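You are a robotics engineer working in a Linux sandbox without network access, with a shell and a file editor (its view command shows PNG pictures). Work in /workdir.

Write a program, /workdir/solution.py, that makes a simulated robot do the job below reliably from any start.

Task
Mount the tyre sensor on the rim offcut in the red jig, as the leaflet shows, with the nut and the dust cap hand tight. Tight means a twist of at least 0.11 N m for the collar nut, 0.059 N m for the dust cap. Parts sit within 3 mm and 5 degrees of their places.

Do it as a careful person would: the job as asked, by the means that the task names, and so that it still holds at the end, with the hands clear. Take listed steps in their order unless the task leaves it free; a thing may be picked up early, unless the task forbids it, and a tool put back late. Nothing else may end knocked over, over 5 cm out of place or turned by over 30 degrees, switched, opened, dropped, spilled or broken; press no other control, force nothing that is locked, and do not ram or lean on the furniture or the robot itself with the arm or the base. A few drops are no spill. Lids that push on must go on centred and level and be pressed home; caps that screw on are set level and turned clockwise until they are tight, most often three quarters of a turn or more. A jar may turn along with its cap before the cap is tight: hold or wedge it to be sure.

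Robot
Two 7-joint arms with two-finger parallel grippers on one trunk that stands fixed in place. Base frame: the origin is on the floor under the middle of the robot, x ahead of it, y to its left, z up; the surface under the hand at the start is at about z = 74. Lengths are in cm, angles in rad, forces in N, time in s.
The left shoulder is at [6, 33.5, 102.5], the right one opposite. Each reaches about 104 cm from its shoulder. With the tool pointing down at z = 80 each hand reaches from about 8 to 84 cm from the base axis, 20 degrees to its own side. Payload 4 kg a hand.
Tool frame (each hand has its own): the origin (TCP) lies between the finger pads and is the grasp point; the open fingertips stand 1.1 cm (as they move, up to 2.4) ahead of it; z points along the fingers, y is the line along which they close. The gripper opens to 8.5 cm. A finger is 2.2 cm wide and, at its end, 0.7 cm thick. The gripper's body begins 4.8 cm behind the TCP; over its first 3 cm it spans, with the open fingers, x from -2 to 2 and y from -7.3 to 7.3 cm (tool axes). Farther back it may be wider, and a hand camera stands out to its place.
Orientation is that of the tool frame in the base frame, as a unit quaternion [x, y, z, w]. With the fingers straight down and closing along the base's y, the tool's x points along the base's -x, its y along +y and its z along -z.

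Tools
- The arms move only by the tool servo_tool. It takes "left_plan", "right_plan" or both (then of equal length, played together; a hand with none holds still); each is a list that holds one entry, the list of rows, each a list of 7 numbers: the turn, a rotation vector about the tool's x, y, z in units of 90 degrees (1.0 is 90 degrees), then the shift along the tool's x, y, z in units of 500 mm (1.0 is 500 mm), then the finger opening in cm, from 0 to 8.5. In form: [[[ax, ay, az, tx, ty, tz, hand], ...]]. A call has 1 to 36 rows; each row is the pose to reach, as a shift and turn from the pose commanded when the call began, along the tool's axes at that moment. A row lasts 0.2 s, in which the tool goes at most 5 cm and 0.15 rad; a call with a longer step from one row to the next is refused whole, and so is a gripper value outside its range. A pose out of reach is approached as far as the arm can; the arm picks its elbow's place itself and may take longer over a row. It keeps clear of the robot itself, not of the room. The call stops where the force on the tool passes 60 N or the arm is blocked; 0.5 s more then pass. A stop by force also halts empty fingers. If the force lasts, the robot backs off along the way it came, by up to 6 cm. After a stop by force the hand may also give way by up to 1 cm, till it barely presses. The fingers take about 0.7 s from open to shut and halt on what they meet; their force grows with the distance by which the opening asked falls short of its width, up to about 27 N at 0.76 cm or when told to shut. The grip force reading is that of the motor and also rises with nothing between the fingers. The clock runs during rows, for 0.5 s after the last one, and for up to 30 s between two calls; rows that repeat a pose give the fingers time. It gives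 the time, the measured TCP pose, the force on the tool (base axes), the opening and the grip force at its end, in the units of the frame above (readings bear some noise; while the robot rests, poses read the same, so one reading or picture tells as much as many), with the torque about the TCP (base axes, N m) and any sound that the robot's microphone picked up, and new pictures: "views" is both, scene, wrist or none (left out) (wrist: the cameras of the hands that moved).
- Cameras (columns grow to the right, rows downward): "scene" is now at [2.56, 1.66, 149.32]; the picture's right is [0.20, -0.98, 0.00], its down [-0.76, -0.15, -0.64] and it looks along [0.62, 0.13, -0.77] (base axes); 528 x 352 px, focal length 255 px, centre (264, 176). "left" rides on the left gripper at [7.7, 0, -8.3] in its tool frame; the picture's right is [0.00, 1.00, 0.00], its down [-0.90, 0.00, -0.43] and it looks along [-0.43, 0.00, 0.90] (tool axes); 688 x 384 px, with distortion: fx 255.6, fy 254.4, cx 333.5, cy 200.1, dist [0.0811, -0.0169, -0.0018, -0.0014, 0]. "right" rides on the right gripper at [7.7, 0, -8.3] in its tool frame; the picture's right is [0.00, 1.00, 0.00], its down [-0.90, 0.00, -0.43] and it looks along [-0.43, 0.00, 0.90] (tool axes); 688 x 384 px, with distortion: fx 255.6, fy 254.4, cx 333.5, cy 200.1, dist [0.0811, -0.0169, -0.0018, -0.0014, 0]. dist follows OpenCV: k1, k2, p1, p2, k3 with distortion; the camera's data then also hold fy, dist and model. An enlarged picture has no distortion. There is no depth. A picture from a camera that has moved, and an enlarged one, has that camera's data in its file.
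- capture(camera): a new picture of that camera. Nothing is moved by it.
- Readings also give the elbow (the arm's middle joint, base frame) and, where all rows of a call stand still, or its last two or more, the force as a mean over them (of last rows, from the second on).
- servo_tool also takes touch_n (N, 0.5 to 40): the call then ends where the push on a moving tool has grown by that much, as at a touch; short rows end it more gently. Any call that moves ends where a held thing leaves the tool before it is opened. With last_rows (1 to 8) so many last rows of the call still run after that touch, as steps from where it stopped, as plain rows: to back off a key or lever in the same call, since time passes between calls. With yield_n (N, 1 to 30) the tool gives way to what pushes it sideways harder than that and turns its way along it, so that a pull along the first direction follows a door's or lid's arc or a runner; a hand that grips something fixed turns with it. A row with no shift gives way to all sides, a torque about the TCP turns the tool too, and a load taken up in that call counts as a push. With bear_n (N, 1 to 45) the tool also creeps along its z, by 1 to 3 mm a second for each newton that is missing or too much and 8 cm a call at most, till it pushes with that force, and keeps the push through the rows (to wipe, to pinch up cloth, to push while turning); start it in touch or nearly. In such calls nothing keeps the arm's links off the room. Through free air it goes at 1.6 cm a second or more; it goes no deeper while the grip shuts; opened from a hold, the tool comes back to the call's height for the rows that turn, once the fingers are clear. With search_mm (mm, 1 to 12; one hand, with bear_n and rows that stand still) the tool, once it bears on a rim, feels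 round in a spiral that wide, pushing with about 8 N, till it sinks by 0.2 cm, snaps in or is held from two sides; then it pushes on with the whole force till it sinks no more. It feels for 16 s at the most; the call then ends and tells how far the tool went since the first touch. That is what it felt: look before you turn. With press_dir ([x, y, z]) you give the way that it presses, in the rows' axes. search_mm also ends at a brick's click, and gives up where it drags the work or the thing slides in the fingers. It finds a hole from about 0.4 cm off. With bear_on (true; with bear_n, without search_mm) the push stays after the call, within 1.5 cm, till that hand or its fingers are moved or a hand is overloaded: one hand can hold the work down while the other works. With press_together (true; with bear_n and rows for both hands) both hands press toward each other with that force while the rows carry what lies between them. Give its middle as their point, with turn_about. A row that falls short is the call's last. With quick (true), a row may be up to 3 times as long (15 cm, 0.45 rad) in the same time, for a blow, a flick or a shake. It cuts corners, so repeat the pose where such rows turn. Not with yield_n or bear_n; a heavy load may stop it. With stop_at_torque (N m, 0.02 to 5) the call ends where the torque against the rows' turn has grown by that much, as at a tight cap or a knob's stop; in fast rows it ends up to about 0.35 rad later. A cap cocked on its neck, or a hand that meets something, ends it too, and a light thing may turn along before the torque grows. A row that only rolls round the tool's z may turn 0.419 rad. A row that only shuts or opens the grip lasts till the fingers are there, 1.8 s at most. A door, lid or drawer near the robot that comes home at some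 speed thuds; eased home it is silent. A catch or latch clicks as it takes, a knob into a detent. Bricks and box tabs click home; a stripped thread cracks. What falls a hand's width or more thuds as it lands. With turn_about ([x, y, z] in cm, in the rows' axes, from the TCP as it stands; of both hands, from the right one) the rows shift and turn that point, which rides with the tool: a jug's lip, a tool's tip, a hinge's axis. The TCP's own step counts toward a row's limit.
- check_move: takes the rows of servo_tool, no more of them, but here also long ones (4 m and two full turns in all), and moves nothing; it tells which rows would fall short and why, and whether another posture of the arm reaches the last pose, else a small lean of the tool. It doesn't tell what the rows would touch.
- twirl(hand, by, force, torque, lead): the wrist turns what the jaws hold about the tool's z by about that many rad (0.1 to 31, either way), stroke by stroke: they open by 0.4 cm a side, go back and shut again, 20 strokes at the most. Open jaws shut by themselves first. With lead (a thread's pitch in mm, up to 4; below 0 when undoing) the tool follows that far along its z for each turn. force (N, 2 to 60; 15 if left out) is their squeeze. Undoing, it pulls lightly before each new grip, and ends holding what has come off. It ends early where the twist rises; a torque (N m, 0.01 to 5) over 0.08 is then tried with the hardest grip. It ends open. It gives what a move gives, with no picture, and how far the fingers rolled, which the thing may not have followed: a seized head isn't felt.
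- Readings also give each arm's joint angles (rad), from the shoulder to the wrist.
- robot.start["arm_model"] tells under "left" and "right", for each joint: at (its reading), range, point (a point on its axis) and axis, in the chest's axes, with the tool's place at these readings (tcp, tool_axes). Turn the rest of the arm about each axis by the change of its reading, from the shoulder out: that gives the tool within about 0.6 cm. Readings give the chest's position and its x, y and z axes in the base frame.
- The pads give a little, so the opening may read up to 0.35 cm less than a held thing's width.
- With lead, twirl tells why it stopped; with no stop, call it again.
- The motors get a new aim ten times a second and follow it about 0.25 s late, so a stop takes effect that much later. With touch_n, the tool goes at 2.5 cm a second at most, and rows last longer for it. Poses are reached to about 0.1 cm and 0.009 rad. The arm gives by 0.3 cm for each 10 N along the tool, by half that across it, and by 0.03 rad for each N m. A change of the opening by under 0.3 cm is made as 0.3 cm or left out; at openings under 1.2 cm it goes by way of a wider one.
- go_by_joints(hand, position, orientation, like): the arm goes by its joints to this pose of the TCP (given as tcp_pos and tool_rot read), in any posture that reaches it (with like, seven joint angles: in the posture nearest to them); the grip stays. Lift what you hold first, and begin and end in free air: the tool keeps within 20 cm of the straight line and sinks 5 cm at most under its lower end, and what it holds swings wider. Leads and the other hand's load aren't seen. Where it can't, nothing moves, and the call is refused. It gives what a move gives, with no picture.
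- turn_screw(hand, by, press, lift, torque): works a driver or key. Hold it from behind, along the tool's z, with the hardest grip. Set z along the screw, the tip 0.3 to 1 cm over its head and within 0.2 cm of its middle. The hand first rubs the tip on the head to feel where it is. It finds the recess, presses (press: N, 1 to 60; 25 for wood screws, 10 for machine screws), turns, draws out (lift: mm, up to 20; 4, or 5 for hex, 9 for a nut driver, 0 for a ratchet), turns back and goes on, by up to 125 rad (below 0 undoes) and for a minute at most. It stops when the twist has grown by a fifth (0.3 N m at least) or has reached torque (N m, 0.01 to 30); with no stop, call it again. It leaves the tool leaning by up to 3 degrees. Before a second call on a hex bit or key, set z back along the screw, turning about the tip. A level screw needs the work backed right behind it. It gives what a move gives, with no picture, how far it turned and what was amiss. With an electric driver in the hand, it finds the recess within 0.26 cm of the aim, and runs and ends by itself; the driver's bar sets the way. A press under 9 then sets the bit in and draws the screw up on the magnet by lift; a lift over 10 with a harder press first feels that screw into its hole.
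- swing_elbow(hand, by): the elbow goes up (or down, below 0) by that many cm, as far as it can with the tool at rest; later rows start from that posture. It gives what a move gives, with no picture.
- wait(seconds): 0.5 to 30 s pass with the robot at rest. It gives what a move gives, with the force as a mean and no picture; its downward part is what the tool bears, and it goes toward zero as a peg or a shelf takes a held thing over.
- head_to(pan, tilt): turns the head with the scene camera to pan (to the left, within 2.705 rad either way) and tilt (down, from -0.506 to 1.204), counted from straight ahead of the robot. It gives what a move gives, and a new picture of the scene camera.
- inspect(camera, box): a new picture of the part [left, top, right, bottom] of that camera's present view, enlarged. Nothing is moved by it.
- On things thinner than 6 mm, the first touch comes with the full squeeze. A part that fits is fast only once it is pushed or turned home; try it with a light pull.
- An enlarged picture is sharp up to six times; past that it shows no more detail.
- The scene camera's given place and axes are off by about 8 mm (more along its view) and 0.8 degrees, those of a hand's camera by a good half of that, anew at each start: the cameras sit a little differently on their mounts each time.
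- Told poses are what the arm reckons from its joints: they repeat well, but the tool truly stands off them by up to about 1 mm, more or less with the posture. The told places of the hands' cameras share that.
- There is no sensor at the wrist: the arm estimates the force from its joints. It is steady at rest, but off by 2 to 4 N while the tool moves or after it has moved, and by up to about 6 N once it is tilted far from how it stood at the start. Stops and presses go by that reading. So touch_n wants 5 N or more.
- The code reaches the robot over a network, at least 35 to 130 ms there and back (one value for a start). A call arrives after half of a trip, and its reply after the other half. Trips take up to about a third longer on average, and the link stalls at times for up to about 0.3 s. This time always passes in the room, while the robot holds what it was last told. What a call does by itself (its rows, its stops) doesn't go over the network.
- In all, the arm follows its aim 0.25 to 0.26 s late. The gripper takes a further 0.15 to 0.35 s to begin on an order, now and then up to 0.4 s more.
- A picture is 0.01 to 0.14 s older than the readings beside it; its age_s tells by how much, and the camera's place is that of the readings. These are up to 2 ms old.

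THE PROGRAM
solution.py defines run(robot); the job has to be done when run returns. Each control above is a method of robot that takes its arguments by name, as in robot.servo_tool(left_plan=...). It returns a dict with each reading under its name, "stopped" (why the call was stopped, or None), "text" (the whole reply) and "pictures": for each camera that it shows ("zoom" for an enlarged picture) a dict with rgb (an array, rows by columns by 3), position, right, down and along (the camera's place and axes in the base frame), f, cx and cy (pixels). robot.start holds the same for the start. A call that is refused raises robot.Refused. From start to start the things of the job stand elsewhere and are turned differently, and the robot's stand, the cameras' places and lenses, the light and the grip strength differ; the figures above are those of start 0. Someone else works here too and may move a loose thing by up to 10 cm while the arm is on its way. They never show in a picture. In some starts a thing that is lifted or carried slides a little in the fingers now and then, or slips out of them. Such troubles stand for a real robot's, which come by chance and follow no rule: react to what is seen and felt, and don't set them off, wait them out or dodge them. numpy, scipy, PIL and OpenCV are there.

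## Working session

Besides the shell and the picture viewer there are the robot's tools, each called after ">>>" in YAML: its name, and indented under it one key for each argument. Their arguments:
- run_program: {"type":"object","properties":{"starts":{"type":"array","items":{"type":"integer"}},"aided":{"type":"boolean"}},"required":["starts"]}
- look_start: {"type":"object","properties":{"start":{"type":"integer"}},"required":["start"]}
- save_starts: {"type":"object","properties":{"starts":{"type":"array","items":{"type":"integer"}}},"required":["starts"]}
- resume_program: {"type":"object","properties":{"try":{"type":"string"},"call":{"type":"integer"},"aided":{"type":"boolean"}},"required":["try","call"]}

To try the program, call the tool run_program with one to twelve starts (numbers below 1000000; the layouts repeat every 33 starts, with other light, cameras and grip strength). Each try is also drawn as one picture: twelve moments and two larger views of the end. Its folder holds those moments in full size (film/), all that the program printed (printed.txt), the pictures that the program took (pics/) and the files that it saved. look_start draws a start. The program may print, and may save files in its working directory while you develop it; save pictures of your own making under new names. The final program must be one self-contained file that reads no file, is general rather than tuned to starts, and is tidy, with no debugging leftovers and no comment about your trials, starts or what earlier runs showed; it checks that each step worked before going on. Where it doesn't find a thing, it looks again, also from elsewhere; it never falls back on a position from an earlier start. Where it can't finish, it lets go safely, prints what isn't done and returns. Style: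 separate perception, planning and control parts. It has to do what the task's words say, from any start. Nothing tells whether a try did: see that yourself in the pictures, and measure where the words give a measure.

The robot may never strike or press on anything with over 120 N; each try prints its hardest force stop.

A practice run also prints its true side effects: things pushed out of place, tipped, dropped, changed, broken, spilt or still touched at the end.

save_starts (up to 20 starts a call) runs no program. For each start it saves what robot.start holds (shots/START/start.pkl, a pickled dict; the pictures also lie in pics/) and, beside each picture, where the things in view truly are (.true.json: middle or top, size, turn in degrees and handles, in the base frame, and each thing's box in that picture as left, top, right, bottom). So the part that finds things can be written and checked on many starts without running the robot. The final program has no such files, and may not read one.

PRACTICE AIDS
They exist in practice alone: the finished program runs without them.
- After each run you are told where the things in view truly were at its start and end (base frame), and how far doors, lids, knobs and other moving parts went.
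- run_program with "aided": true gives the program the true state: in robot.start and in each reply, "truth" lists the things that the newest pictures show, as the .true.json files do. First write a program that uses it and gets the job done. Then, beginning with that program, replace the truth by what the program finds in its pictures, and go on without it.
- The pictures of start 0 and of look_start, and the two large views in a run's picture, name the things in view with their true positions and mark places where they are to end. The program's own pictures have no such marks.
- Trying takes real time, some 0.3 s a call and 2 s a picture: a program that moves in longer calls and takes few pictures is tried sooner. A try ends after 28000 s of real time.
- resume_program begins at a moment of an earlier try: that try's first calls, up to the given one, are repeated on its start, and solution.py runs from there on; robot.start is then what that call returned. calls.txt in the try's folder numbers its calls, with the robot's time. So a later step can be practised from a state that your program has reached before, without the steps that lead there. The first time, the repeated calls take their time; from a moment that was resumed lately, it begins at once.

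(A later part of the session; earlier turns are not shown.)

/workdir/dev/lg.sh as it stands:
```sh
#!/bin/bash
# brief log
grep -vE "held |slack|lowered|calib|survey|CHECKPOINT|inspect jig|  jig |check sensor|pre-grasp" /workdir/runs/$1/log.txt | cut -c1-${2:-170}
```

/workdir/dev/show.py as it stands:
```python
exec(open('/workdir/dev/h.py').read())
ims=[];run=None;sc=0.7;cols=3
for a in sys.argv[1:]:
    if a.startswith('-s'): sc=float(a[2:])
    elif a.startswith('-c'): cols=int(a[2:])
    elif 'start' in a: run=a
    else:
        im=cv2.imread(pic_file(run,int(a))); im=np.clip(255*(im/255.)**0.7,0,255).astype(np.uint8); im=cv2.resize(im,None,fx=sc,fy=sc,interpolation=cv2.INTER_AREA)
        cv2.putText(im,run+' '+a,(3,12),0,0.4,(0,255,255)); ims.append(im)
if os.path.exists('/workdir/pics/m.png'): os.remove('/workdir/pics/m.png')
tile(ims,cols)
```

```bash
cd /workdir && cat src/40_planning.py src/50_control.py
```

```text
# ======================================================================================
# Planning: where the arm reaches, how to take a part and how to set it down.
# ======================================================================================

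TOOL_DOWN = turn(Y, np.pi)
TABLE, BOARD_THICKNESS = 74.0, 1.07
FALLEN = 0.4  # a part that leans more than this is stood up on the board first


class Trouble(Exception):
    """A step did not go as planned."""


def tool_at(coordinates):
    """The tool pose for x, y, z, a lean about the base's x and y, and a yaw about the tool's own axis."""
    return nudge([*coordinates[:5], 0.0]) @ turn(Z, coordinates[5]) @ TOOL_DOWN


def tool_axes(yaw, pitch=0.0):
    """Fingers down with a level closing line; a pitch leans the fingertips toward the camera's side."""
    return turn(Z, yaw) @ TOOL_DOWN @ turn(Y, pitch)


class Reach:
    """What the left arm can get to."""

    def __init__(self, start, side):
        model = start["arm_model"][side]
        chest = pose(start["chest position"], np.transpose(start["chest axes"]))
        base, shoulder, elbow, wrist = apply(chest, model["point"])[[0, 1, 3, 5]]
        self.shoulder = np.array([base[0], base[1] + np.linalg.norm((shoulder - base)[:2]), shoulder[2]])
        self.upper, self.fore = np.linalg.norm(elbow - shoulder), np.linalg.norm(wrist - elbow)
        self.hand = np.linalg.norm(apply(chest, model["tcp"]) - wrist)
        self.span = self.upper + self.fore - 0.4
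        self.bend = model["range"][5][1]

    def bearing(self, point):
        return float(np.arctan2(*(point - self.shoulder)[1::-1]))

    def easy_yaw(self, point):
        """The tool's yaw at this point with the wrist's roll about midway; the elbow stands out to the left."""
        return self.bearing(point) + np.pi - 0.2

    def wrist(self, tool):
        """The wrist as seen from the shoulder."""
        return tool[:3, 3] - self.hand * tool[:3, 2] - self.shoulder

    def coordinates(self, tool, roll=0.0):
        """The inverse of tool_at, with the yaw that lies nearest to this roll of the wrist."""
        tilt = swing(-Z, tool[:3, 2])
        yaw = heading(turn(-tilt, 1.0) @ tool @ TOOL_DOWN)
        middle = self.easy_yaw(tool[:3, 3]) + roll
        return np.r_[tool[:3, 3], tilt[:2], middle + wrap(yaw - middle)]

    def drawn_in(self, tool, spare=0.0):
        """The pose itself, or the one at its height that is just within reach."""
        x, y, z = self.wrist(tool)
        share = min(np.sqrt(max((self.span - spare) ** 2 - z**2, 0.0)) / np.hypot(x, y), 1.0) - 1
        return shift(share * x, share * y) @ tool

    def strain(self, tool):
        """0 for an easy pose, more as the arm nears a limit, and infinite beyond one."""
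        wrist = self.wrist(tool)
        length = np.linalg.norm(wrist)
        if length > self.span:
            return np.inf
        fold = np.arccos((length**2 + self.fore**2 - self.upper**2) / (2 * length * self.fore))
        forearm = apply(turn(unit(np.cross(Z, wrist)), fold), wrist / length)
        bend = np.arccos(np.clip(forearm @ tool[:3, 2], -1, 1))
        roll = abs(self.coordinates(tool)[5] - self.easy_yaw(tool[:3, 3]))
        spares = np.array([(self.span - length) / 0.5, (length - 30) / 8,
                           (self.bend - 0.08 - bend) / 0.08, (2.7 - roll) / 0.25])
        if spares.min() < 0:
            return np.inf
        return 5 * np.sum(np.maximum(1 - spares, 0)) + 0.1 * max(3 - spares[0], 0) + max(0.3 - bend, 0) + 0.05 * roll**2


class Scene:
    """What is known of the workplace."""

    TRAVEL = 14.5

    def __init__(self, level):
        self.level = level
        self.board = None
        self.clutter = np.zeros((0, 3))
        self.jig = None
        self.loose, self.seated = {}, {}

    def add_board(self, points):
        points = points[:, :2] if self.board is None else np.vstack([self.board.points, points[:, :2]])
        self.board = ConvexHull(points)

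    def beyond_board(self, points):
        return (points[:, :2] @ self.board.equations[:, :2].T + self.board.equations[:, 2]).max(axis=1)

    def in_work_area(self, points):
        """On the board, or on the table beside it or in front of it; the leaflet stands behind it."""
        return (self.beyond_board(points) < 15) & (points[:, 0] < self.board.max_bound[0])

    def bodies(self, but=()):
        """The (shape, pose) pairs of all that has been found."""
        places = {**self.loose, **{part: self.jig @ inner for part, inner in self.seated.items()}, JIG: self.jig}
        return [(part.shape, place) for part, place in places.items() if part not in but and place is not None]

    def seat(self, part):
        """Where the part belongs. All follow the stem as the sensor stands, the rim as far as its pins let it."""
        if part is SENSOR:
            return self.jig @ shift(z=part.seat)
        x, y, _ = 0.7 * self.seated[GROMMET][:3, 3] if part is RIM else apply(self.seated[SENSOR], (0, 0, STEM_TIP))
        return self.jig @ shift(x, y, part.seat)

    def in_place(self, part, place):
        """Whether a part that stands like this is at its place on the jig, screwed down or not."""
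        inner = inverse(self.jig) @ place
        lowest = THREADS[part].home if part in THREADS else part.seat
        off = inner[:3, 3] - (0, 0, np.clip(inner[2, 3], lowest, part.seat))
        square = part.small or abs(wrap(heading(inner), 2 * np.pi / part.turns)) < 0.07
        return np.linalg.norm(off) < 0.28 and lean(inner) < 0.08 and square

    def floors(self, point):
        """The heights at which a part may have come to rest near this point."""
        on_jig = np.linalg.norm((point - self.jig[:3, 3])[:2]) < 13
        return [self.level + height for height in ((0.0, 2.5, 5.5) if on_jig else (0.0,))]

    def room(self, tool, opening, but=()):
        """The gap between the hand and the nearest of the board, the table, the leaflet and the things found."""
        hand = hand_shape(round(opening, 2))
        local = np.vstack([hand.corners, hand.points, CAMERA_BODY.corners])
        corners = apply(tool, local)
        heights = corners[:, 2] - self.level
        heights += BOARD_THICKNESS * (self.beyond_board(corners) > 0.5)
        bulk = local[:, 2] < -3.0
        gaps = [(heights - 0.7 * bulk).min(), (self.board.max_bound[0] + 0.6 + 0.4 * heights - corners[:, 0]).min()]
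        for shape, place in self.bodies(but):
            if distance(tool, place) < 22:
                points = apply(inverse(tool) @ place, shape.contour(np.zeros(3)))
                gaps += [hand.gap(points), CAMERA_BODY.gap(points), shape.gap(apply(inverse(place), corners))]
        return min(gaps)

    def bare_room(self, part):
        """A function that tells how far points on the board are from its edge and from all on it but this part."""
        grid = np.mgrid[0:120:0.5, -60:80:0.5].transpose(1, 2, 0)
        free = self.beyond_board(grid.reshape(-1, 2)).reshape(grid.shape[:2]) < 1.0

        def cells(points):
            index = np.clip(np.rint((points[..., :2] - grid[0, 0]) / 0.5).astype(int), 0, np.subtract(free.shape, 1))
            return index[..., 0], index[..., 1]

        free[cells(np.vstack([self.clutter] + [apply(at, shape.points) for shape, at in self.bodies((part,))]))] = False
        free[cells(self.jig[:3, 3] + polygon(4.0, 0.0, 12))] = False
        gaps = 0.5 * cv2.distanceTransform(free.astype(np.uint8), cv2.DIST_L2, 5)
        return lambda points: gaps[cells(points)]

    def way_clear(self, way):
        """The gap between the jig and the other things on the board while it is slid by this much."""
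        points = np.vstack([self.clutter] + [apply(place, part.shape.points) for part, place in self.loose.items()])
        points = apply(inverse(self.jig), np.c_[points[:, :2], np.full(len(points), self.level + 1.0)])
        points = points[(np.abs(points[:, :2]) > JIG.shape.corners.max(axis=0)[:2] + 0.4).any(axis=1)]
        return min(JIG.shape.gap(points - share * way @ self.jig[:3, :3]) for share in np.linspace(0.2, 1.0, 5))

    def clutter_room(self, tool, opening, middle):
        """The gap between the fingers and the wooden pegs and holders, apart from one under this point."""
        points = self.clutter[near(middle, 8)(self.clutter) & ~near(middle, 1.1)(self.clutter)]
        points = np.vstack([points, points + (0, 0, 0.7), [middle + 50]])
        return hand_shape(round(opening, 2)).gap(apply(inverse(tool), points))


def grasp_on(grip, spin, pitch):
    """The tool's pose in the frame of the thing that it holds."""
    axes = turn(X, grip.roll) @ tool_axes(grip.spin + spin, pitch)
    depth = (grip.depth - 0.75 * abs(np.sin(pitch))) / max(abs(np.cos(pitch)), 0.4) if grip.on_edges else grip.depth
    return shift(*grip.point) @ axes @ shift(z=depth - tip_lead(grip.width))


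def spins(count):
    count = count or 22
    return np.arange(count) * 2 * np.pi / count


def crowding(gap):
    """The cost of so small a gap. A fingertip may just touch, if there is no other way."""
    return 1.5 * max(0.8 - gap, 0) + 20 * max(0.05 - gap, 0)


def cheapest(options):
    """The (cost, ...) tuple with the least cost, or None if none is possible."""
    return min((option for option in options if np.isfinite(option[0])), key=lambda option: option[0], default=None)


class Planner:
    AHEAD = (58.0, 7.0)  # the first look is from over here, as far out as the hand gets with ease at that height
    PITCHES = np.arange(-31, 32) / 10
    STEEPEST, FLATTEST = -0.5, -0.25  # the fingers point down by at least this much, and to tip a part upright

    def __init__(self, reach, scene):
        self.reach, self.scene = reach, scene
        self.tried = []  # the tool's poses at the grasps so far, so that one that failed is not chosen again

    def overhead(self, mount, point, height, aside=0.0):
        """A tool pose with the camera looking straight down from this height over the board."""
        axes = tool_axes(self.reach.bearing(point) + np.pi, np.arccos(mount[2, 2]))
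        camera = np.r_[point[:2], self.scene.level + height] + aside * axes[:3, 1]
        return shift(*(camera - apply(axes, mount[:3, 3]))) @ axes

    def stations(self, mount):
        """Poses from which to look over the whole board, each seeing what the fingers hide in another."""
        yield self.square_on(mount, self.AHEAD, 37)
        for offset in ((-12, -15), (-12, 15), (-2, -12), (-2, 12), (-24, 0)):
            board = self.scene.board
            middle = self.AHEAD if board is None else (board.min_bound + board.max_bound) / 2
            yield self.square_on(mount, np.add(middle, offset), 33)

    def square_on(self, mount, spot, height):
        axes = tool_axes(np.pi, np.arccos(mount[2, 2]))
        return shift(*(np.r_[spot, self.scene.level + height] - apply(axes, mount[:3, 3]))) @ axes

    def around(self, point, roll, pitch, back=13.5):
        """A tool pose that shows this point just ahead of the fingers, with the wrist rolled from its middle."""
        return shift(*point) @ tool_axes(self.reach.easy_yaw(point) + roll, pitch) @ shift(-1.0, 0, -back)

    def cost_at(self, tool, grip, rise, but):
        """How hard it is to come down to this pose from so high above, and to work the fingers there."""
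        cost = self.reach.strain(tool) + self.reach.strain(raised(tool, rise))
        gap = np.inf
        for height, opening in ((0.0, grip.width), *((height, grip.opening) for height in (0.0, 2.0, 4.0))):
            if not np.isfinite(cost) or (gap := min(gap, self.scene.room(raised(tool, height), opening, but))) < -0.2:
                return np.inf
        return cost + crowding(gap)

    def placing(self, part, grip, held):
        """The best (cost, the part's pose) for setting it on the jig when it is held like this, or None."""
        targets = [self.scene.seat(part) @ turn(Z, spin) for spin in spins(0 if part.small else part.turns)]
        if held[2, 2] > -0.8:
            return None
        rise = part.entry + 1.0 - part.seat
        return cheapest((self.cost_at(target @ inverse(held), grip, rise, (part,)), target) for target in targets)

    def parkings(self, part, grip, held):
        """The ways to lay it on the board as near to upright as can be, as (cost, the part's pose)."""
        spots = np.mgrid[40:80:1.5, -20:50:1.5, :1].reshape(3, -1).T + (0, 0, self.scene.level)
        unease = np.abs(np.linalg.norm((spots - self.reach.shoulder)[:, :2], axis=1) - 52)
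        spots = spots[np.argsort(unease + 0.3 * np.linalg.norm(spots - self.scene.jig[:3, 3], axis=1))]
        outline = np.vstack([part.shape.points[::6], apply(inverse(held), hand_shape(grip.opening).points[::12])])
        level_grip = turn(Z, -np.arctan2(held[1, 1], held[1, 0]) if part.small else 0.0)
        bare = self.scene.bare_room(part)
        standing, *lying = [(tilt, 0.0, self.STEEPEST) for tilt in part.flat_tilts]
        tipping = [(tilt, drop, self.FLATTEST) for drop in (0.0, 1.5, 3.0) for tilt in part.topples]
        for tilt, drop, limit in (standing, *tipping, *lying):
            options = []
            for yaw, spin in itertools.product(spins(12), spins(1 if part is RIM or lean(tilt) == 0 else 2)):
                rest = upright((0, 0, drop), yaw) @ part.resting(tilt) @ turn(Z, spin) @ level_grip
                if (rest @ inverse(held))[2, 2] < limit:
                    for spot in spots[bare(spots[:, None] + apply(rest, outline)).min(axis=1) > 2.0][:1]:
                        cost = self.cost_at(shift(*spot) @ rest @ inverse(held), grip, 3.0, (part,))
                        options.append((cost + 4 * lean(tilt) + drop, shift(*spot) @ rest))
            if cheapest(options):
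                return [option for option in options if np.isfinite(option[0])]
        return []

    def parking(self, part, grip, held):
        return cheapest(self.parkings(part, grip, held))

    def laying(self, part, grip, held):
        """The part's pose for laying it on the board. If it has to lie on its side, then so that it can be stood up."""

        def askew(place):
            firsts = (itertools.islice(self.grasps(part, place, other), 1) for other in part.grips)
            return min((np.pi - lean(grasp) for first in firsts for _, grasp in first), default=np.pi)

        best = cheapest((cost + (10 * askew(place) if lean(place) > 1.4 else 0), place)
                        for cost, place in self.parkings(part, grip, held))
        if best is None:
            raise Trouble(f"there is nowhere to put the {part.name} down")
        return best[1]

    def grasps(self, part, place, grip):
        """The ways to get the fingers round a part that lies at this place, as (cost, grasp), handy ones first."""
        middle, points = apply(place, part.middle), part.shape.contour(np.zeros(3))
        if part.small and np.sin(lean(place)) > 0.1:
            angles = np.arctan2(place[2, 1], place[2, 0]) + spins(0)  # from the one that closes along a level line
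        else:
            angles = spins(part.turns * (1 + (part is RIM)))
        for pitch in sorted(self.PITCHES, key=lambda pitch: abs(pitch - grip.pitch)):
            options = []
            for grasp in (grasp_on(grip, spin, pitch) for spin in angles):
                tool = place @ grasp
                if tool[2, 2] > self.STEEPEST or part.small and abs(tool[2, 1]) > 0.3:
                    continue
                if hand_shape(grip.width).gap(apply(inverse(grasp), points)) < -0.13:
                    continue
                cost = grip.unease + 3 * abs(pitch - grip.pitch) + 3 * abs(tool[2, 1])
                cost += self.cost_at(tool, grip, 3.0, (part,))
                if np.isfinite(cost):
                    cost += crowding(self.scene.clutter_room(tool, grip.opening, middle))
                    options.append((cost + sum(np.abs(tool - other).max() < 0.25 for other in self.tried), grasp))
            yield from sorted(options, key=lambda option: option[0])[:2]

    def taking(self, part, place):
        """The best (grip, grasp) by which the part can be set on the jig, or else be laid down better, or None."""
        for onward in (self.placing, self.parking) if lean(place) < FALLEN else (self.parking,):
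            best = (np.inf,)
            for grip in part.grips:
                for cost, grasp in itertools.islice(self.grasps(part, place, grip), 12 * (grip.unease + 1 < best[0])):
                    step = onward(part, grip, inverse(grasp)) if cost < best[0] else None
                    if step and cost + step[0] < best[0]:
                        best = (cost + step[0], grip, grasp)
            if np.isfinite(best[0]):
                self.tried.append(place @ best[2])
                return best[1:]
        return None

    def shortfall(self, jig, spare):
        """How far the jig has to come for the hand to stand upright over the cap, with this much reach to spare."""
        tool = jig @ shift(z=CAP.seat + 2.0) @ grasp_on(CAP.grips[0], 0.0, 0.0)
        return (self.reach.drawn_in(tool, spare) - tool)[:3, 3]

    def jig_slid(self, way):
        """Where to slide the jig so that it gets this far that way, past what lies on the board and within reach."""
        options = []
        for aside in np.linspace(-0.9, 0.9, 7):
            slide = apply(turn(Z, aside), way) / np.cos(aside)
            goal = shift(*slide) @ self.scene.jig
            cost = np.linalg.norm(slide) + 3 * crowding(self.scene.way_clear(slide))
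            options.append((cost + 2 * np.linalg.norm(self.shortfall(goal, 0.5)), goal))
        return cheapest(options)[1]

    def jig_aside(self, part, place):
        """Where to slide the jig for a part that can't be taken: away from it, or nearer if it lies all on the jig."""
        jig = self.scene.jig[:3, 3]
        if not near(jig, 13)(place[None, :3, 3])[0]:
            raise Trouble(f"there is no way to take the {part.name}")
        rides = apply(place, part.shape.corners)[:, 2].min() > self.scene.level + 1.0
        way = self.reach.shoulder - jig if rides else jig - apply(place, part.middle)
        return self.jig_slid(3.0 * unit(way * (1, 1, 0)))

    def sliding(self, goal):
        """The best (grip, grasp) by which to slide the jig to this pose."""
        options = []
        for grip in RIM_GRIPS if RIM in self.scene.seated else POST_GRIPS:
            for spin, pitch in itertools.product(spins(2), self.PITCHES[np.abs(self.PITCHES) < 1.0]):
                grasp = grasp_on(grip, spin, pitch)
                cost = self.cost_at(self.scene.jig @ grasp, grip, 2.5, (RIM,) if grip in RIM_GRIPS else ())
                options.append((cost + 2 * abs(pitch) + grip.spin + self.reach.strain(goal @ grasp), grip, grasp))
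        if not cheapest(options):
            raise Trouble("the jig is out of reach")
        return cheapest(options)[1:]

# ======================================================================================
# Control: one arm, moved along straight lines.
# ======================================================================================


class Dropped(Trouble):
    """What the fingers held has left them."""


class Arm:
    """Sends rows to one arm and keeps track of the pose that they are counted from."""

    ROWS, ROW_TURN = 18, 0.14

    def __init__(self, robot, side):
        self.robot, self.side = robot, side
        self.reach = Reach(robot.start, side)
        self._read(robot.start)
        self.aim, self.opening = self.pose, min(self.width, 8.5)

    def _read(self, reply):
        self.pose = tool_pose(reply, self.side)
        self.width = float(reply[self.side + "_width"])
        self.force = np.array(reply[self.side + "_contact_force"], float)
        self.roll = -float(reply[self.side + "_joint angles"][6])
        self.stopped = reply["stopped"]

    def _call(self, control, **arguments):
        try:
            self._read(getattr(self.robot, control)(**arguments))
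        except self.robot.Refused as refusal:
            raise Trouble(f"a move was refused: {refusal}") from refusal

    def play(self, poses, **options):
        """Run through the poses in one call; tells whether it got to the end."""
        steps = [six_of(inverse(self.aim) @ p) for p in poses]
        rows = [[*map(float, s[3:] / (np.pi / 2)), *map(float, s[:3] / 50), float(self.opening)] for s in steps]
        self._call("servo_tool", **{self.side + "_plan": [rows]}, views="none", **options)
        slack = six_of(inverse(poses[-1]) @ self.pose)
        if np.linalg.norm(slack[:3]) > 0.12 or np.linalg.norm(slack[3:]) > 0.012 or self.stopped:  #DBG
            log("      slack", len(poses), slack, self.force, (self.stopped or "")[:70])  #DBG
        if self.stopped or np.linalg.norm(slack[:3]) > 0.6 or np.linalg.norm(slack[3:]) > 0.06:
            self.aim = self.pose
        else:
            self.aim = poses[-1] @ nudge(0.25 * slack * (np.linalg.norm(slack[:3]) < 0.12))
        if "left the tool" in (self.stopped or ""):
            raise Dropped("a part slipped out of the fingers")
        return not self.stopped

    def _line(self, start, end, step):
        change = end - start
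        angle = np.hypot(*change[3:5]) + abs(change[5])
        count = int(np.ceil(max(np.linalg.norm(change[:3]) / step, angle / self.ROW_TURN, 1) - 0.05))
        return [start + change * k / count for k in range(1, count + 1)]

    def _follow(self, goals, step, rests, **options):
        """Go by these poses, rolling the way round that the wrist allows; tells whether nothing stopped it."""
        path = [self.reach.coordinates(self.aim, self.roll)]
        for goal in goals:
            path += self._line(path[-1], self.reach.coordinates(self.reach.drawn_in(goal)), step)
        path = path[1:] + path[-1:] * rests
        for _ in range(len(path) // self.ROWS + 2):
            path[:1] = self._line(self.reach.coordinates(self.aim, self.roll), path[0], step)
            if not self.play([tool_at(point) for point in path[:self.ROWS]], **options):
                return False
            del path[:self.ROWS]
            if not path:
                break
        return True

    def move(self, *goals, step=4.0, settle=False):
        """Go through free air, to the last pose or as near to it as the arm is long."""
        if not self._follow(goals, step, 2 * settle):
            raise Trouble(self.stopped)
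        if distance(self.pose, self.reach.drawn_in(goals[-1])) > 2.0:
            raise Trouble("the arm fell short")

    def unfold(self, goal):
        """Go to a pose high over the work by the joints, into the posture with the elbow up that Reach reckons with."""
        roll = self.reach.coordinates(goal)[5] - self.reach.easy_yaw(goal[:3, 3])
        like = [-self.reach.bearing(goal[:3, 3]) - 0.2, 0.4, -0.2, 1.4, 0.1, 1.4, -roll]
        self._call("go_by_joints", hand=self.side, position=goal[:3, 3].tolist(), like=like,
                   orientation=Rotation.from_matrix(goal[:3, :3]).as_quat().tolist())
        self.aim = self.pose

    def feel(self, goal, force=7.0, step=0.3):
        """Go slowly till the goal or a touch; tells whether it got to the goal."""
        return self._follow([goal], step, 1, touch_n=force)

    def grip(self, opening):
        self.opening = float(np.clip(opening, 0.0, 8.5))
        self.play([self.aim] * 5)

    def twirl(self, angle, thread):
        """Screw on what stands between the fingers; tells whether the twist rose to the thread's torque."""
        self._call("twirl", hand=self.side, by=angle, lead=thread.lead, torque=thread.torque)
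        self.aim, self.opening = self.pose, self.width
        return "torque asked" in (self.stopped or "")
```

```bash
cd /workdir && dev/lg.sh 057_start148 170 | head -90; cat runs/057_start148/pics.txt | head -80 | tr '\n' ' '
```

```text
  1 STEP move the right arm aside None
 21 STEP find the jig None
 26   flat sensor [(224, 0.85, array([65.064, 34.064,  0.04 , -0.004, -0.002,  1.571]))]
 26 taking sensor 0 [65.059 34.066 75.154  0.     0.     1.571] [65.059 34.066 78.902  0.     0.     1.571]
 31   gripped 1.44 [-0.027 -0.024  0.042  0.     0.     0.002] [-0.8 -0.2 -0.8]
 32 placing sensor 0.09 [68.838 11.985 80.66   0.    -0.     1.669]
 32 DROP sensor 0.1 5.6 1.7
 35 TROUBLE Dropped('practice drop') 3.8 [68.98 11.95 84.75]
 41   flat sensor [(154, 0.72, array([67.262, 13.916,  2.498,  1.559, -0.159, -0.113]))]
 41   leaning sensor [(154, 0.72, array([67.262, 13.916,  2.498,  1.559, -0.159, -0.113])), (154, 0.72, array([67.262, 13.916,  2.498,  1.559, -0.159, -0.113]))]
 42 taking sensor 1 [67.262 13.916 77.652  1.559 -0.159 -0.113] [66.848 11.832 79.287  0.356 -0.091  1.403]
 47   gripped 6.72 [ 0.03  -0.004  0.021 -0.001 -0.003  0.001] [-0.7  0.4 -1.9]
 48 parking sensor [59.278 22.384 77.456  0.314 -0.181  2.076] [58.215 21.036 79.512  0.724 -0.975  3.459]
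 59   flat sensor [(239, 0.79, array([59.092, 22.573, -0.054,  0.001, -0.002,  2.077]))]
 59 taking sensor 0 [59.092 22.571 75.154  0.     0.     2.077] [59.092 22.571 78.902  0.     0.     2.077]
 63   gripped 1.44 [ 0.004  0.037  0.03   0.002 -0.004 -0.002] [ 1.2 -0.5  1.1]
 64 placing sensor 0.09 [68.855 11.94  80.672  0.004 -0.002  1.672]
 73   part above its seat by 0.0 [-0.048  0.012]
 81 STEP fit the sensor None
 85   flat grommet [(184, 0.86, array([73.035, -1.947,  0.848, -0.007, -0.005,  0.   ]))]
 85 taking grommet 0 [73.033 -1.944 76.002  0.     0.     0.   ] [72.515 -1.611 78.114 -0.162 -0.252  2.57 ]
 89   gripped 0.88 [ 0.043  0.052 -0.268 -0.002  0.004  0.005] [-1.8 -0.5  2.8]
 89 TROUBLE Trouble('the fingers did not close on the grommet') 0.88 [72.46 -1.63 78.38]
 95   flat grommet [(0, 0.0, array([  0.   ,   0.   , -75.154,   0.   ,   0.   ,   0.   ]))]
 95   leaning grommet [(0, 0.0, array([  0.   ,   0.   , -75.154,   0.   ,   0.   ,   0.   ]))]
107   flat grommet [(0, 0.0, array([  0.   ,   0.   , -75.154,   0.   ,   0.   ,   0.   ]))]
107   leaning grommet [(0, 0.0, array([  0.   ,   0.   , -75.154,   0.   ,   0.   ,   0.   ])), (0, -0.26, array([67.857,  9.285,  0.564,  0.   ,  0.   ,  0.   ]))]
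123 candidate grommet 0.32 [50.587 25.989 75.903 -3.141  0.     0.001]
127   flat grommet [(0, 0.0, array([  0.   ,   0.   , -75.154,   0.   ,   0.   ,   0.   ]))]
127   leaning grommet [(0, 0.0, array([  0.   ,   0.   , -75.154,   0.   ,   0.   ,   0.   ]))]
139   flat grommet [(0, 0.0, array([  0.   ,   0.   , -75.154,   0.   ,   0.   ,   0.   ]))]
139   leaning grommet [(0, 0.0, array([  0.   ,   0.   , -75.154,   0.   ,   0.   ,   0.   ])), (0, -0.19, array([67.882,  9.095,  0.   ,  0.   ,  0.   ,  0.   ]))]
155 candidate grommet 0.34 [38.648 12.459 75.87  -3.141  0.     0.001]
159   flat grommet [(0, 0.0, array([  0.   ,   0.   , -75.154,   0.   ,   0.   ,   0.   ]))]
159   leaning grommet [(0, 0.0, array([  0.   ,   0.   , -75.154,   0.   ,   0.   ,   0.   ]))]
159 TROUBLE Trouble('the grommet is nowhere to be seen') 1.88 [32.5   8.75 90.13]
160    !! heard: thud
173   flat grommet [(0, 0.0, array([  0.   ,   0.   , -75.154,   0.   ,   0.   ,   0.   ]))]
173   leaning grommet [(0, 0.0, array([  0.   ,   0.   , -75.154,   0.   ,   0.   ,   0.   ])), (0, -0.3, array([67.632,  8.878, -0.325,  3.142,  0.   ,  0.   ]))]
201   flat grommet [(0, 0.0, array([  0.   ,   0.   , -75.154,   0.   ,   0.   ,   0.   ]))]
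201   leaning grommet [(0, 0.0, array([  0.   ,   0.   , -75.154,   0.   ,   0.   ,   0.   ])), (0, -0.26, array([67.914,  9.456,  0.94 ,  0.   ,  0.   ,  0.   ]))]
217 TROUBLE Trouble('the grommet is nowhere to be seen') 2.88 [40.97 13.55 97.67]
231   flat grommet [(0, 0.0, array([  0.   ,   0.   , -75.154,   0.   ,   0.   ,   0.   ]))]
231   leaning grommet [(0, 0.0, array([  0.   ,   0.   , -75.154,   0.   ,   0.   ,   0.   ])), (0, -0.27, array([67.856,  9.34 ,  0.752,  0.   ,  0.   ,  0.   ]))]
259   flat grommet [(0, 0.0, array([  0.   ,   0.   , -75.154,   0.   ,   0.   ,   0.   ]))]
259   leaning grommet [(0, 0.0, array([  0.   ,   0.   , -75.154,   0.   ,   0.   ,   0.   ])), (0, -0.26, array([67.888,  9.177,  0.376,  0.   ,  0.   ,  0.   ]))]
275 TROUBLE Trouble('the grommet is nowhere to be seen') 3.88 [40.93 13.57 97.6 ]
289   flat grommet [(0, 0.0, array([  0.   ,   0.   , -75.154,   0.   ,   0.   ,   0.   ]))]
289   leaning grommet [(0, 0.0, array([  0.   ,   0.   , -75.154,   0.   ,   0.   ,   0.   ])), (0, -0.23, array([67.893,  9.224,  0.094,  0.   ,  0.   ,  0.   ]))]
317   flat grommet [(0, 0.0, array([  0.   ,   0.   , -75.154,   0.   ,   0.   ,   0.   ]))]
317   leaning grommet [(0, 0.0, array([  0.   ,   0.   , -75.154,   0.   ,   0.   ,   0.   ])), (0, -0.23, array([67.78 ,  9.047,  0.094,  0.   ,  0.   ,  0.   ]))]
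333 candidate grommet 0.82 [37.479  6.677 75.942 -3.141  0.    -0.003]
337   flat grommet [(58, 0.63, array([37.237,  6.424, -0.422, -3.139,  0.   ,  0.037]))]
337   leaning grommet [(58, 0.63, array([37.237,  6.424, -0.422, -3.139,  0.   ,  0.037])), (58, 0.63, array([37.237,  6.424, -0.422, -3.139,  0.   ,  0.037]))]
337 taking grommet 2 [37.229  6.425 74.731  3.142  0.     0.   ] [38.28   5.212 76.363  0.56   0.486  2.285]
341   gripped 0.76 [-0.008 -0.014 -0.2   -0.001 -0.003 -0.002] [-1.  -0.6  1.8]
341 TROUBLE Trouble('the fingers did not close on the grommet') 0.76 [38.36  5.12 76.52]
347   flat grommet [(58, 0.63, array([37.227,  6.504, -0.377, -3.133, -0.   ,  0.036]))]
347   leaning grommet [(58, 0.63, array([37.227,  6.504, -0.377, -3.133, -0.   ,  0.036])), (58, 0.63, array([37.227,  6.504, -0.377, -3.133, -0.   ,  0.036]))]
347 taking grommet 2 [37.219  6.507 74.777  3.142  0.     0.   ] [37.886  5.048 76.409  0.675  0.308  1.999]
351   gripped 0.0 [ 0.012 -0.005 -0.168  0.004  0.002  0.001] [ 0.1 -1.4  3. ]
351 TROUBLE Trouble('the fingers did not close on the grommet') 0.0 [38.    4.81 76.52]
357   flat grommet [(54, 0.62, array([36.065,  7.889, -0.343, -3.134,  0.   ,  0.018]))]
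357   leaning grommet [(55, 0.62, array([36.061,  7.891, -0.342,  2.744,  1.469,  0.024])), (54, 0.62, array([36.065,  7.889, -0.343, -3.134,  0.   ,  0.018]))]
357 taking grommet 2 [36.071  7.885 74.812  2.77   1.483  0.   ] [36.916  6.521 76.444  0.63   0.391  2.126]
361   gripped 0.0 [ 0.029 -0.013 -0.125  0.001 -0.002 -0.001] [-0.4 -0.5  2.3]
361 TROUBLE Trouble('the fingers did not close on the grommet') 0.0 [37.04  6.3  76.51]
367   flat grommet [(54, 0.62, array([35.641,  8.451, -0.579, -3.113,  0.   ,  0.064]))]
367   leaning grommet [(54, 0.62, array([35.641,  8.451, -0.579, -3.113,  0.   ,  0.064])), (54, 0.62, array([35.641,  8.451, -0.579, -3.113,  0.   ,  0.064]))]
379   flat grommet [(0, 0.0, array([  0.   ,   0.   , -75.154,   0.   ,   0.   ,   0.   ]))]
379   leaning grommet [(0, 0.0, array([  0.   ,   0.   , -75.154,   0.   ,   0.   ,   0.   ])), (0, -0.19, array([67.829,  9.101,  0.   ,  0.   ,  0.   ,  0.   ]))]
379 taking grommet 0 [35.626  8.461 74.575  3.142  0.001  0.   ] [35.683  8.396 76.539  0.031  0.027  2.285]
383   gripped 0.88 [ 0.046  0.014  0.059  0.001 -0.     0.002] [-0.4  0.4 -0.8]
383 TROUBLE Trouble('the fingers did not close on the grommet') 0.88 [35.71  8.42 76.48]
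389   flat grommet [(0, 0.0, array([  0.   ,   0.   , -75.154,   0.   ,   0.   ,   0.   ]))]
389   leaning grommet [(0, 0.0, array([  0.   ,   0.   , -75.154,   0.   ,   0.   ,   0.   ]))]
401   flat grommet [(0, 0.0, array([  0.   ,   0.   , -75.154,   0.   ,   0.   ,   0.   ]))]
401   leaning grommet [(0, 0.0, array([  0.   ,   0.   , -75.154,   0.   ,   0.   ,   0.   ])), (0, -0.3, array([67.722,  8.781, -0.845,  0.   ,  0.   ,  0.   ]))]
409 candidate grommet 0.3 [50.071 -2.556 75.888  3.14   0.    -0.002]
413   flat grommet [(0, 0.0, array([  0.   ,   0.   , -75.154,   0.   ,   0.   ,   0.   ]))]
413   leaning grommet [(0, 0.0, array([  0.   ,   0.   , -75.154,   0.   ,   0.   ,   0.   ]))]
429 candidate grommet 0.31 [60.001  0.438 75.879  3.141 -0.    -0.002]
433   flat grommet [(0, 0.0, array([  0.   ,   0.   , -75.154,   0.   ,   0.   ,   0.   ]))]
433   leaning grommet [(0, 0.0, array([  0.   ,   0.   , -75.154,   0.   ,   0.   ,   0.   ]))]
437   flat grommet [(0, 0.0, array([  0.   ,   0.   , -75.154,   0.   ,   0.   ,   0.   ]))]
437   leaning grommet [(0, 0.0, array([  0.   ,   0.   , -75.154,   0.   ,   0.   ,   0.   ])), (0, -0.26, array([67.885,  9.289,  0.564,  0.   ,  0.   ,  0.   ]))]
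445 candidate grommet 0.36 [59.899 25.263 75.922  3.141 -0.    -0.003]
449   flat grommet [(0, 0.0, array([  0.   ,   0.   , -75.154,   0.   ,   0.   ,   0.   ]))]
449   leaning grommet [(0, 0.0, array([  0.   ,   0.   , -75.154,   0.   ,   0.   ,   0.   ]))]
457 TROUBLE Trouble('the grommet is nowhere to be seen') 1.84 [40.93 13.63 97.58]
4 left [ 57.9    7.08 112.12] 255.6 5 zoom [ 57.9    7.09 112.11] 669.0 6 zoom [ 57.9    7.09 112.11] 671.6 7 zoom [ 57.9    7.09 112.11] 670.2 8 zoom [ 57.9    7.09 112.11] 656.4 9 zoom [ 57.9    7.09 112.11] 652.5 10 zoom [ 57.9    7.09 112.11] 657.8 12 zoom [ 66.08  13.45 100.42] 491.9 14 zoom [ 68.4    9.55 100.51] 453.3 16 zoom [56.39  9.   96.72] 514.0 19 zoom [73.84 16.25 99.66] 455.3 21 zoom [65.08 24.83 96.02] 441.9 24 zoom [ 65.35  39.89 100.9 ] 706.1 26 zoom [ 65.47  27.83 100.92] 701.1 29 zoom [65.07 26.39 91.15] 648.7 39 zoom [ 70.92  17.51 100.92] 634.7 41 zoom [ 67.24   6.06 100.91] 630.7 42 zoom [ 67.24   6.07 100.9 ] 659.6 45 zoom [65.    1.86 88.25] 621.7 51 zoom [55.46 16.04 93.73] 580.3 57 zoom [ 60.91  27.38 100.93] 711.0 59 zoom [ 58.37  15.59 100.89] 701.1 61 zoom [62.8  15.83 91.19] 652.8 66 zoom [69.68  4.34 97.96] 430.0 67 zoom [69.67  4.35 97.95] 547.6 69 zoom [69.6   4.34 90.84] 430.0 70 zoom [69.61  4.34 90.87] 374.3 77 zoom [69.8   5.39 99.96] 592.8 78 zoom [69.8   5.39 99.96] 1525.8 80 zoom [75.15 14.36 99.92] 754.8 81 zoom [75.16 14.36 99.92] 1525.8 83 zoom [ 76.21   2.65 100.92] 1520.0 85 zoom [ 70.48  -7.88 100.91] 1497.5 87 zoom [76.58 -4.2  91.3 ] 1525.8 93 zoom [ 75.86   2.82 100.93] 1520.0 95 zoom [ 70.29  -7.78 100.9 ] 1522.0 97 left [ 58.26   6.58 112.39] 255.6 98 zoom [ 58.26   6.57 112.39] 669.0 99 zoom [ 58.26   6.57 112.39] 671.6 100 zoom [ 58.27   6.57 112.39] 670.2 101 zoom [ 58.27   6.57 112.39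] 656.4 102 zoom [ 58.27   6.57 112.39] 652.5 103 zoom [ 58.28   6.57 112.39] 657.8 105 zoom [ 70.91  17.14 100.92] 454.3 107 zoom [ 66.98   5.74 100.91] 453.1 109 left [ 56.35  -2.85 108.44] 255.6 110 zoom [ 56.34  -2.86 108.45] 669.0 111 zoom [ 56.34  -2.86 108.45] 671.6 112 zoom [ 56.34  -2.86 108.45] 670.2 113 zoom [ 56.35  -2.86 108.45] 656.4 114 zoom [ 56.35  -2.86 108.45] 652.5 115 zoom [ 56.35  -2.86 108.45] 657.8 117 left [ 56.3   27.15 108.43] 255.6 118 zoom [ 56.3   27.14 108.43] 669.0 119 zoom [ 56.31  27.14 108.43] 671.6 120 zoom [ 56.31  27.13 108.43] 670.2 121 zoom [ 56.31  27.13 108.43] 656.4 122 zoom [ 56.31  27.13 108.43] 652.5 123 zoom [ 56.31  27.13 108.43] 657.8 125 zoom [ 51.79  31.47 100.91] 1520.0 127 zoom [ 49.76  19.57 100.91] 1522.0 129 left [ 66.4    1.59 108.37] 255.6 130 zoom [ 66.4    1.6  108.38] 669.0 131 zoom [ 66.4    1.6  108.38] 671.6 132 zoom [ 66.39   1.6  108.38] 670.2 133 zoom [ 66.39   1.6  108.38] 656.4 134 zoom [ 66.39   1.6  108.38] 652.5 135 zoom [ 66.39   1.6  108.38] 657.8 137 zoom [ 70.93  17.12 100.88] 451.9 139 zoom [ 66.97   5.8  100.87] 451.1 141 left [ 66.43  25.61 108.47] 255.6 142 zoom [ 66.43  25.61 108.47] 669.0 143 zoom [ 66.43  25.6  108.47] 671.6 144 zoom [ 66.43  25.6  108.46] 670.2 145 zoom [ 66.43  25.59 108.46] 656.4 146 zoom [ 66.43  25.59 108.46] 652.5 147 zoom [ 66.43  25.59 108.46] 657.8 149 left [ 44.31  13.6  108.39] 255.6 150 zoom [ 44.32  13.6  108.39] 669.0 151 zoom [ 44.33  13.6  108.39] 671.6 
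```

```bash
cd /workdir && for d in runs/0[3-5]*_start*; do awk -v d=$d '/taking grommet/{g=$4; line=$0; want=1} want&&/gripped/{print d, "grip", g, $3, $0; want=0}' $d/log.txt 2>/dev/null; done | awk '{print $3, $4}' | sort | uniq -c | sort -k2,2 -k3,3n | head -60
```

```text
      1 0 0.84
      3 0 0.88
      1 0 1.28
      2 0 1.32
      1 0 1.33
      1 0 1.35
      3 0 1.36
      4 0 1.37
      1 0 1.76
      5 0 1.79
     11 0 1.8
      1 0 1.81
      5 0 1.82
      4 0 1.83
     12 0 1.84
     11 0 1.85
      3 0 1.86
     12 0 1.87
     17 0 1.88
     15 0 1.89
      1 1 1.24
      1 1 1.25
      1 1 1.28
      4 2 0.0
      1 2 0.6
      2 2 0.76
```

```bash
cd /workdir && rm -f pics/m.png; python3 dev/show.py 057_start148 85 87 93 337 -s0.7 -c2; sed -n 85,93p runs/057_start148/calls.txt | cut -c1-400
```

```text
85 205.5 s inspect
86 211.0 s servo_tool
87 211.1 s inspect
88 213.9 s servo_tool
89 216.0 s servo_tool
90 218.0 s servo_tool
91 219.3 s servo_tool
92 221.2 s servo_tool
93 221.3 s inspect
```

View /workdir/pics/m.png

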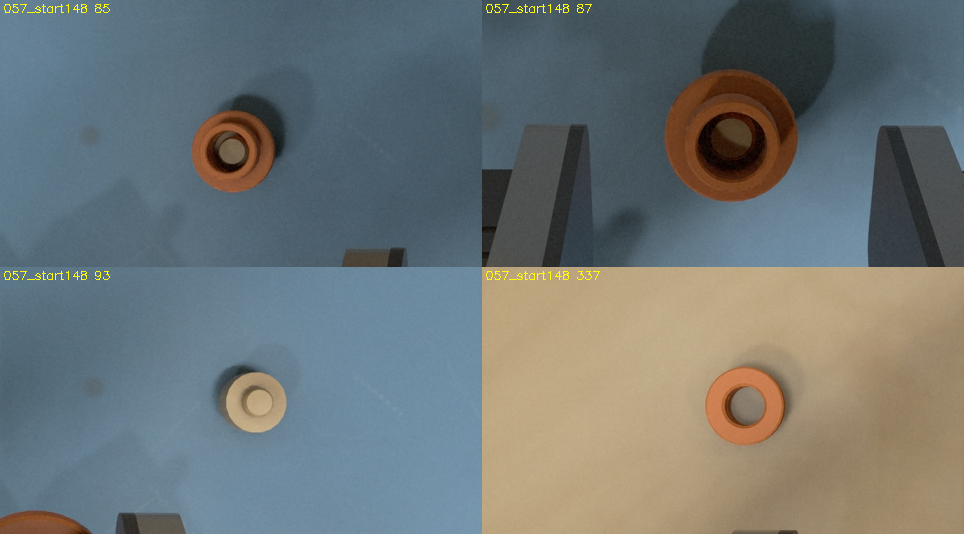

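```bash
cd /workdir && for d in runs/0[3-5]*_start*; do awk -v d=$d '/taking grommet/{line=$0; want=1} want&&/gripped/{if ($3<1.7) {print d; print line; print $0; nxt=6}; want=0; next} nxt>0&&/flat grommet/{print; nxt=0}' $d/log.txt 2>/dev/null; done | cut -c1-170 | head -90
```

```text
runs/038_start3
147 taking grommet 1 [58.886  5.085 75.157  0.     0.    -0.   ] [58.886  5.085 77.936  0.     0.     2.88 ]
151   gripped 1.25 [-0.017 -0.007 -0.003  0.     0.     0.001] [-0.7  0.6  0. ]
runs/038_start9
162 taking grommet 0 [68.056 -6.848 75.877  0.     0.     0.   ] [67.62  -6.412 77.99  -0.212 -0.212  2.356]
166   gripped 1.33 [ 0.046  0.057 -0.074 -0.001  0.003 -0.   ] [-0.9 -0.1  4.2]
172   flat grommet [(188, 0.86, array([68.056, -6.772,  0.84 ,  0.004, -0.003,  0.   ]))]
runs/040_start9
 53 taking grommet 0 [68.05  -6.836 75.932  0.     0.     0.   ] [67.615 -6.4   78.045 -0.212 -0.212  2.356]
 57   gripped 1.28 [-0.016  0.04  -0.046  0.001  0.001 -0.001] [-1.  -0.5  4.4]
 63   flat grommet [(191, 0.87, array([68.03 , -6.794,  0.791, -0.004, -0.01 ,  0.   ]))]
runs/042_start37
 52 taking grommet 0 [68.012 -6.923 75.936  0.     0.     0.   ] [67.576 -6.488 78.049 -0.212 -0.212  2.356]
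 56   gripped 1.35 [ 0.041  0.066 -0.032 -0.001  0.003 -0.   ] [-1.8  0.4  1.5]
 62   flat grommet [(185, 0.86, array([68.011, -6.845,  0.842, -0.012, -0.013,  0.   ]))]
runs/042_start41
 55 taking grommet 0 [68.005 -6.998 75.974  0.     0.     0.   ] [67.569 -6.562 78.086 -0.212 -0.212  2.356]
 59   gripped 1.36 [ 0.003  0.01  -0.016  0.003  0.001 -0.001] [ 0.9 -0.3 -0.5]
 65   flat grommet [(175, 0.83, array([68.016, -7.008,  0.849,  0.005,  0.014,  0.   ]))]
runs/042_start48
 52 taking grommet 0 [67.984 -6.954 75.963  0.     0.     0.   ] [67.548 -6.519 78.076 -0.212 -0.212  2.356]
 56   gripped 1.36 [-0.053  0.015  0.011  0.001 -0.003  0.004] [-2.7  0.6  0.9]
 62   flat grommet [(195, 0.88, array([68.02 , -6.932,  0.803, -0.003, -0.008,  0.   ]))]
runs/044_start67
 55 taking grommet 0 [ 68.048 -11.964  75.968   0.      0.      0.   ] [ 67.612 -11.528  78.081  -0.212  -0.212   2.356]
 59   gripped 1.37 [-0.003  0.016 -0.005 -0.002 -0.001 -0.001] [-3.1 -1.3  1.2]
 65   flat grommet [(173, 0.83, array([ 68.021, -11.932,   0.773,   0.029,   0.042,   0.   ]))]
runs/047_start68
 54 taking grommet 0 [68.013 -6.978 75.941  0.     0.    -0.   ] [67.577 -6.542 78.054 -0.212 -0.212  2.356]
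 58   gripped 1.37 [-0.001  0.072  0.043  0.002 -0.001 -0.001] [-0.4  0.8  0.8]
 64   flat grommet [(185, 0.86, array([68.049, -6.952,  0.839, -0.004, -0.004,  0.   ]))]
runs/048_start80
 52 taking grommet 0 [68.033 -6.914 76.116  0.     0.     0.   ] [67.597 -6.478 78.229 -0.212 -0.212  2.356]
 56   gripped 1.37 [ 0.012  0.038  0.012 -0.003  0.003  0.001] [-2.5 -1.7  0.4]
 62   flat grommet [(194, 0.88, array([68.011, -6.836,  0.809, -0.002, -0.008, -0.   ]))]
runs/048_start83
 52 taking grommet 0 [67.975 -7.049 75.996  0.     0.     0.   ] [67.539 -6.613 78.109 -0.212 -0.212  2.356]
 56   gripped 1.36 [ 0.004 -0.05  -0.032  0.002 -0.001  0.002] [-0.3  2.5 -0.3]
 62   flat grommet [(180, 0.85, array([67.992, -7.081,  0.793, -0.013, -0.008,  0.   ]))]
runs/048_start86
 52 taking grommet 0 [68.022 -6.949 75.958  0.     0.     0.   ] [67.586 -6.513 78.071 -0.212 -0.212  2.356]
 56   gripped 1.32 [ 0.011  0.067 -0.008 -0.004  0.003  0.006] [-1.2 -1.7  0.4]
 62   flat grommet [(178, 0.84, array([68.017, -6.925,  0.669,  0.017,  0.023, -0.   ]))]
runs/048_start99
 53 taking grommet 0 [67.987 -6.978 75.889  0.     0.     0.   ] [67.551 -6.542 78.002 -0.212 -0.212  2.357]
 57   gripped 1.37 [-0.052  0.024 -0.036 -0.    -0.     0.002] [-2.  -1.1  2.3]
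 63   flat grommet [(191, 0.87, array([68.006, -6.951,  0.852, -0.005, -0.007,  0.   ]))]
runs/055_start120
 76 taking grommet 1 [53.095 11.958 75.165  0.     0.     0.   ] [53.095 11.958 77.943  0.     0.     2.571]
 80   gripped 1.28 [ 0.021  0.013  0.006 -0.001  0.002  0.003] [-1.3 -0.6  3. ]
runs/055_start134
 55 taking grommet 0 [67.975 -7.    76.001  0.     0.     0.   ] [67.571 -6.534 78.114 -0.227 -0.196  2.285]
 59   gripped 1.32 [ 0.    -0.002 -0.051 -0.001  0.003 -0.001] [-1.6  0.4  0.6]
 65   flat grommet [(181, 0.85, array([67.986, -6.941,  0.865, -0.003, -0.008,  0.   ]))]
runs/057_start148
 85 taking grommet 0 [73.033 -1.944 76.002  0.     0.     0.   ] [72.515 -1.611 78.114 -0.162 -0.252  2.57 ]
 89   gripped 0.88 [ 0.043  0.052 -0.268 -0.002  0.004  0.005] [-1.8 -0.5  2.8]
 95   flat grommet [(0, 0.0, array([  0.   ,   0.   , -75.154,   0.   ,   0.   ,   0.   ]))]
runs/057_start148
337 taking grommet 2 [37.229  6.425 74.731  3.142  0.     0.   ] [38.28   5.212 76.363  0.56   0.486  2.285]
341   gripped 0.76 [-0.008 -0.014 -0.2   -0.001 -0.003 -0.002] [-1.  -0.6  1.8]
347   flat grommet [(58, 0.63, array([37.227,  6.504, -0.377, -3.133, -0.   ,  0.036]))]
runs/057_start148
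347 taking grommet 2 [37.219  6.507 74.777  3.142  0.     0.   ] [37.886  5.048 76.409  0.675  0.308  1.999]
351   gripped 0.0 [ 0.012 -0.005 -0.168  0.004  0.002  0.001] [ 0.1 -1.4  3. ]
357   flat grommet [(54, 0.62, array([36.065,  7.889, -0.343, -3.134,  0.   ,  0.018]))]
runs/057_start148
357 taking grommet 2 [36.071  7.885 74.812  2.77   1.483  0.   ] [36.916  6.521 76.444  0.63   0.391  2.126]
361   gripped 0.0 [ 0.029 -0.013 -0.125  0.001 -0.002 -0.001] [-0.4 -0.5  2.3]
367   flat grommet [(54, 0.62, array([35.641,  8.451, -0.579, -3.113,  0.   ,  0.064]))]
runs/057_start148
379 taking grommet 0 [35.626  8.461 74.575  3.142  0.001  0.   ] [35.683  8.396 76.539  0.031  0.027  2.285]
383   gripped 0.88 [ 0.046  0.014  0.059  0.001 -0.     0.002] [-0.4  0.4 -0.8]
389   flat grommet [(0, 0.0, array([  0.   ,   0.   , -75.154,   0.   ,   0.   ,   0.   ]))]
runs/057_start148
472 taking grommet 2 [56.283 10.508 75.864  2.79  -1.444 -0.   ] [55.476  9.121 77.496  0.641 -0.373  1.044]
477   gripped 0.0 [ 0.023 -0.029 -0.186  0.001  0.003  0.002] [-2.2 -1.5  2.6]
484   flat grommet [(148, 0.97, array([56.999, 10.996,  0.691,  3.132, -0.   , -0.015]))]
runs/057_start148
485 taking grommet 2 [56.992 10.993 75.864  0.025 -3.141 -0.   ] [55.96   9.764 77.496  0.568 -0.477  0.872]
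490   gripped 0.0 [ 0.009 -0.104 -0.186  0.004 -0.004 -0.002] [-1.1 -1.8  1.7]
497   flat grommet [(148, 0.97, array([57.943, 11.248,  0.694,  3.133, -0.   , -0.003]))]
runs/057_start148
498 taking grommet 2 [57.94  11.245 75.864  2.632 -1.715 -0.   ] [56.873 10.046 77.496  0.554 -0.493  0.844]
503   gripped 0.76 [-0.131  0.005 -0.181 -0.001 -0.003 -0.003] [-3.9 -0.4  5.6]
510   flat grommet [(0, 0.0, array([  0.   ,   0.   , -75.154,   0.   ,   0.   ,   0.   ]))]
runs/057_start148
511 taking grommet 0 [58.651 10.727 76.103  0.546 -2.461 -1.423] [57.822 12.376 77.194 -0.882 -0.443  2.037]
515   gripped 0.88 [ 0.139  0.028 -0.095 -0.     0.005  0.   ] [-0.6 -2.   7.3]
521   flat grommet [(7, 0.45, array([58.744, 10.696,  0.723,  3.004,  0.014,  0.256]))]
```

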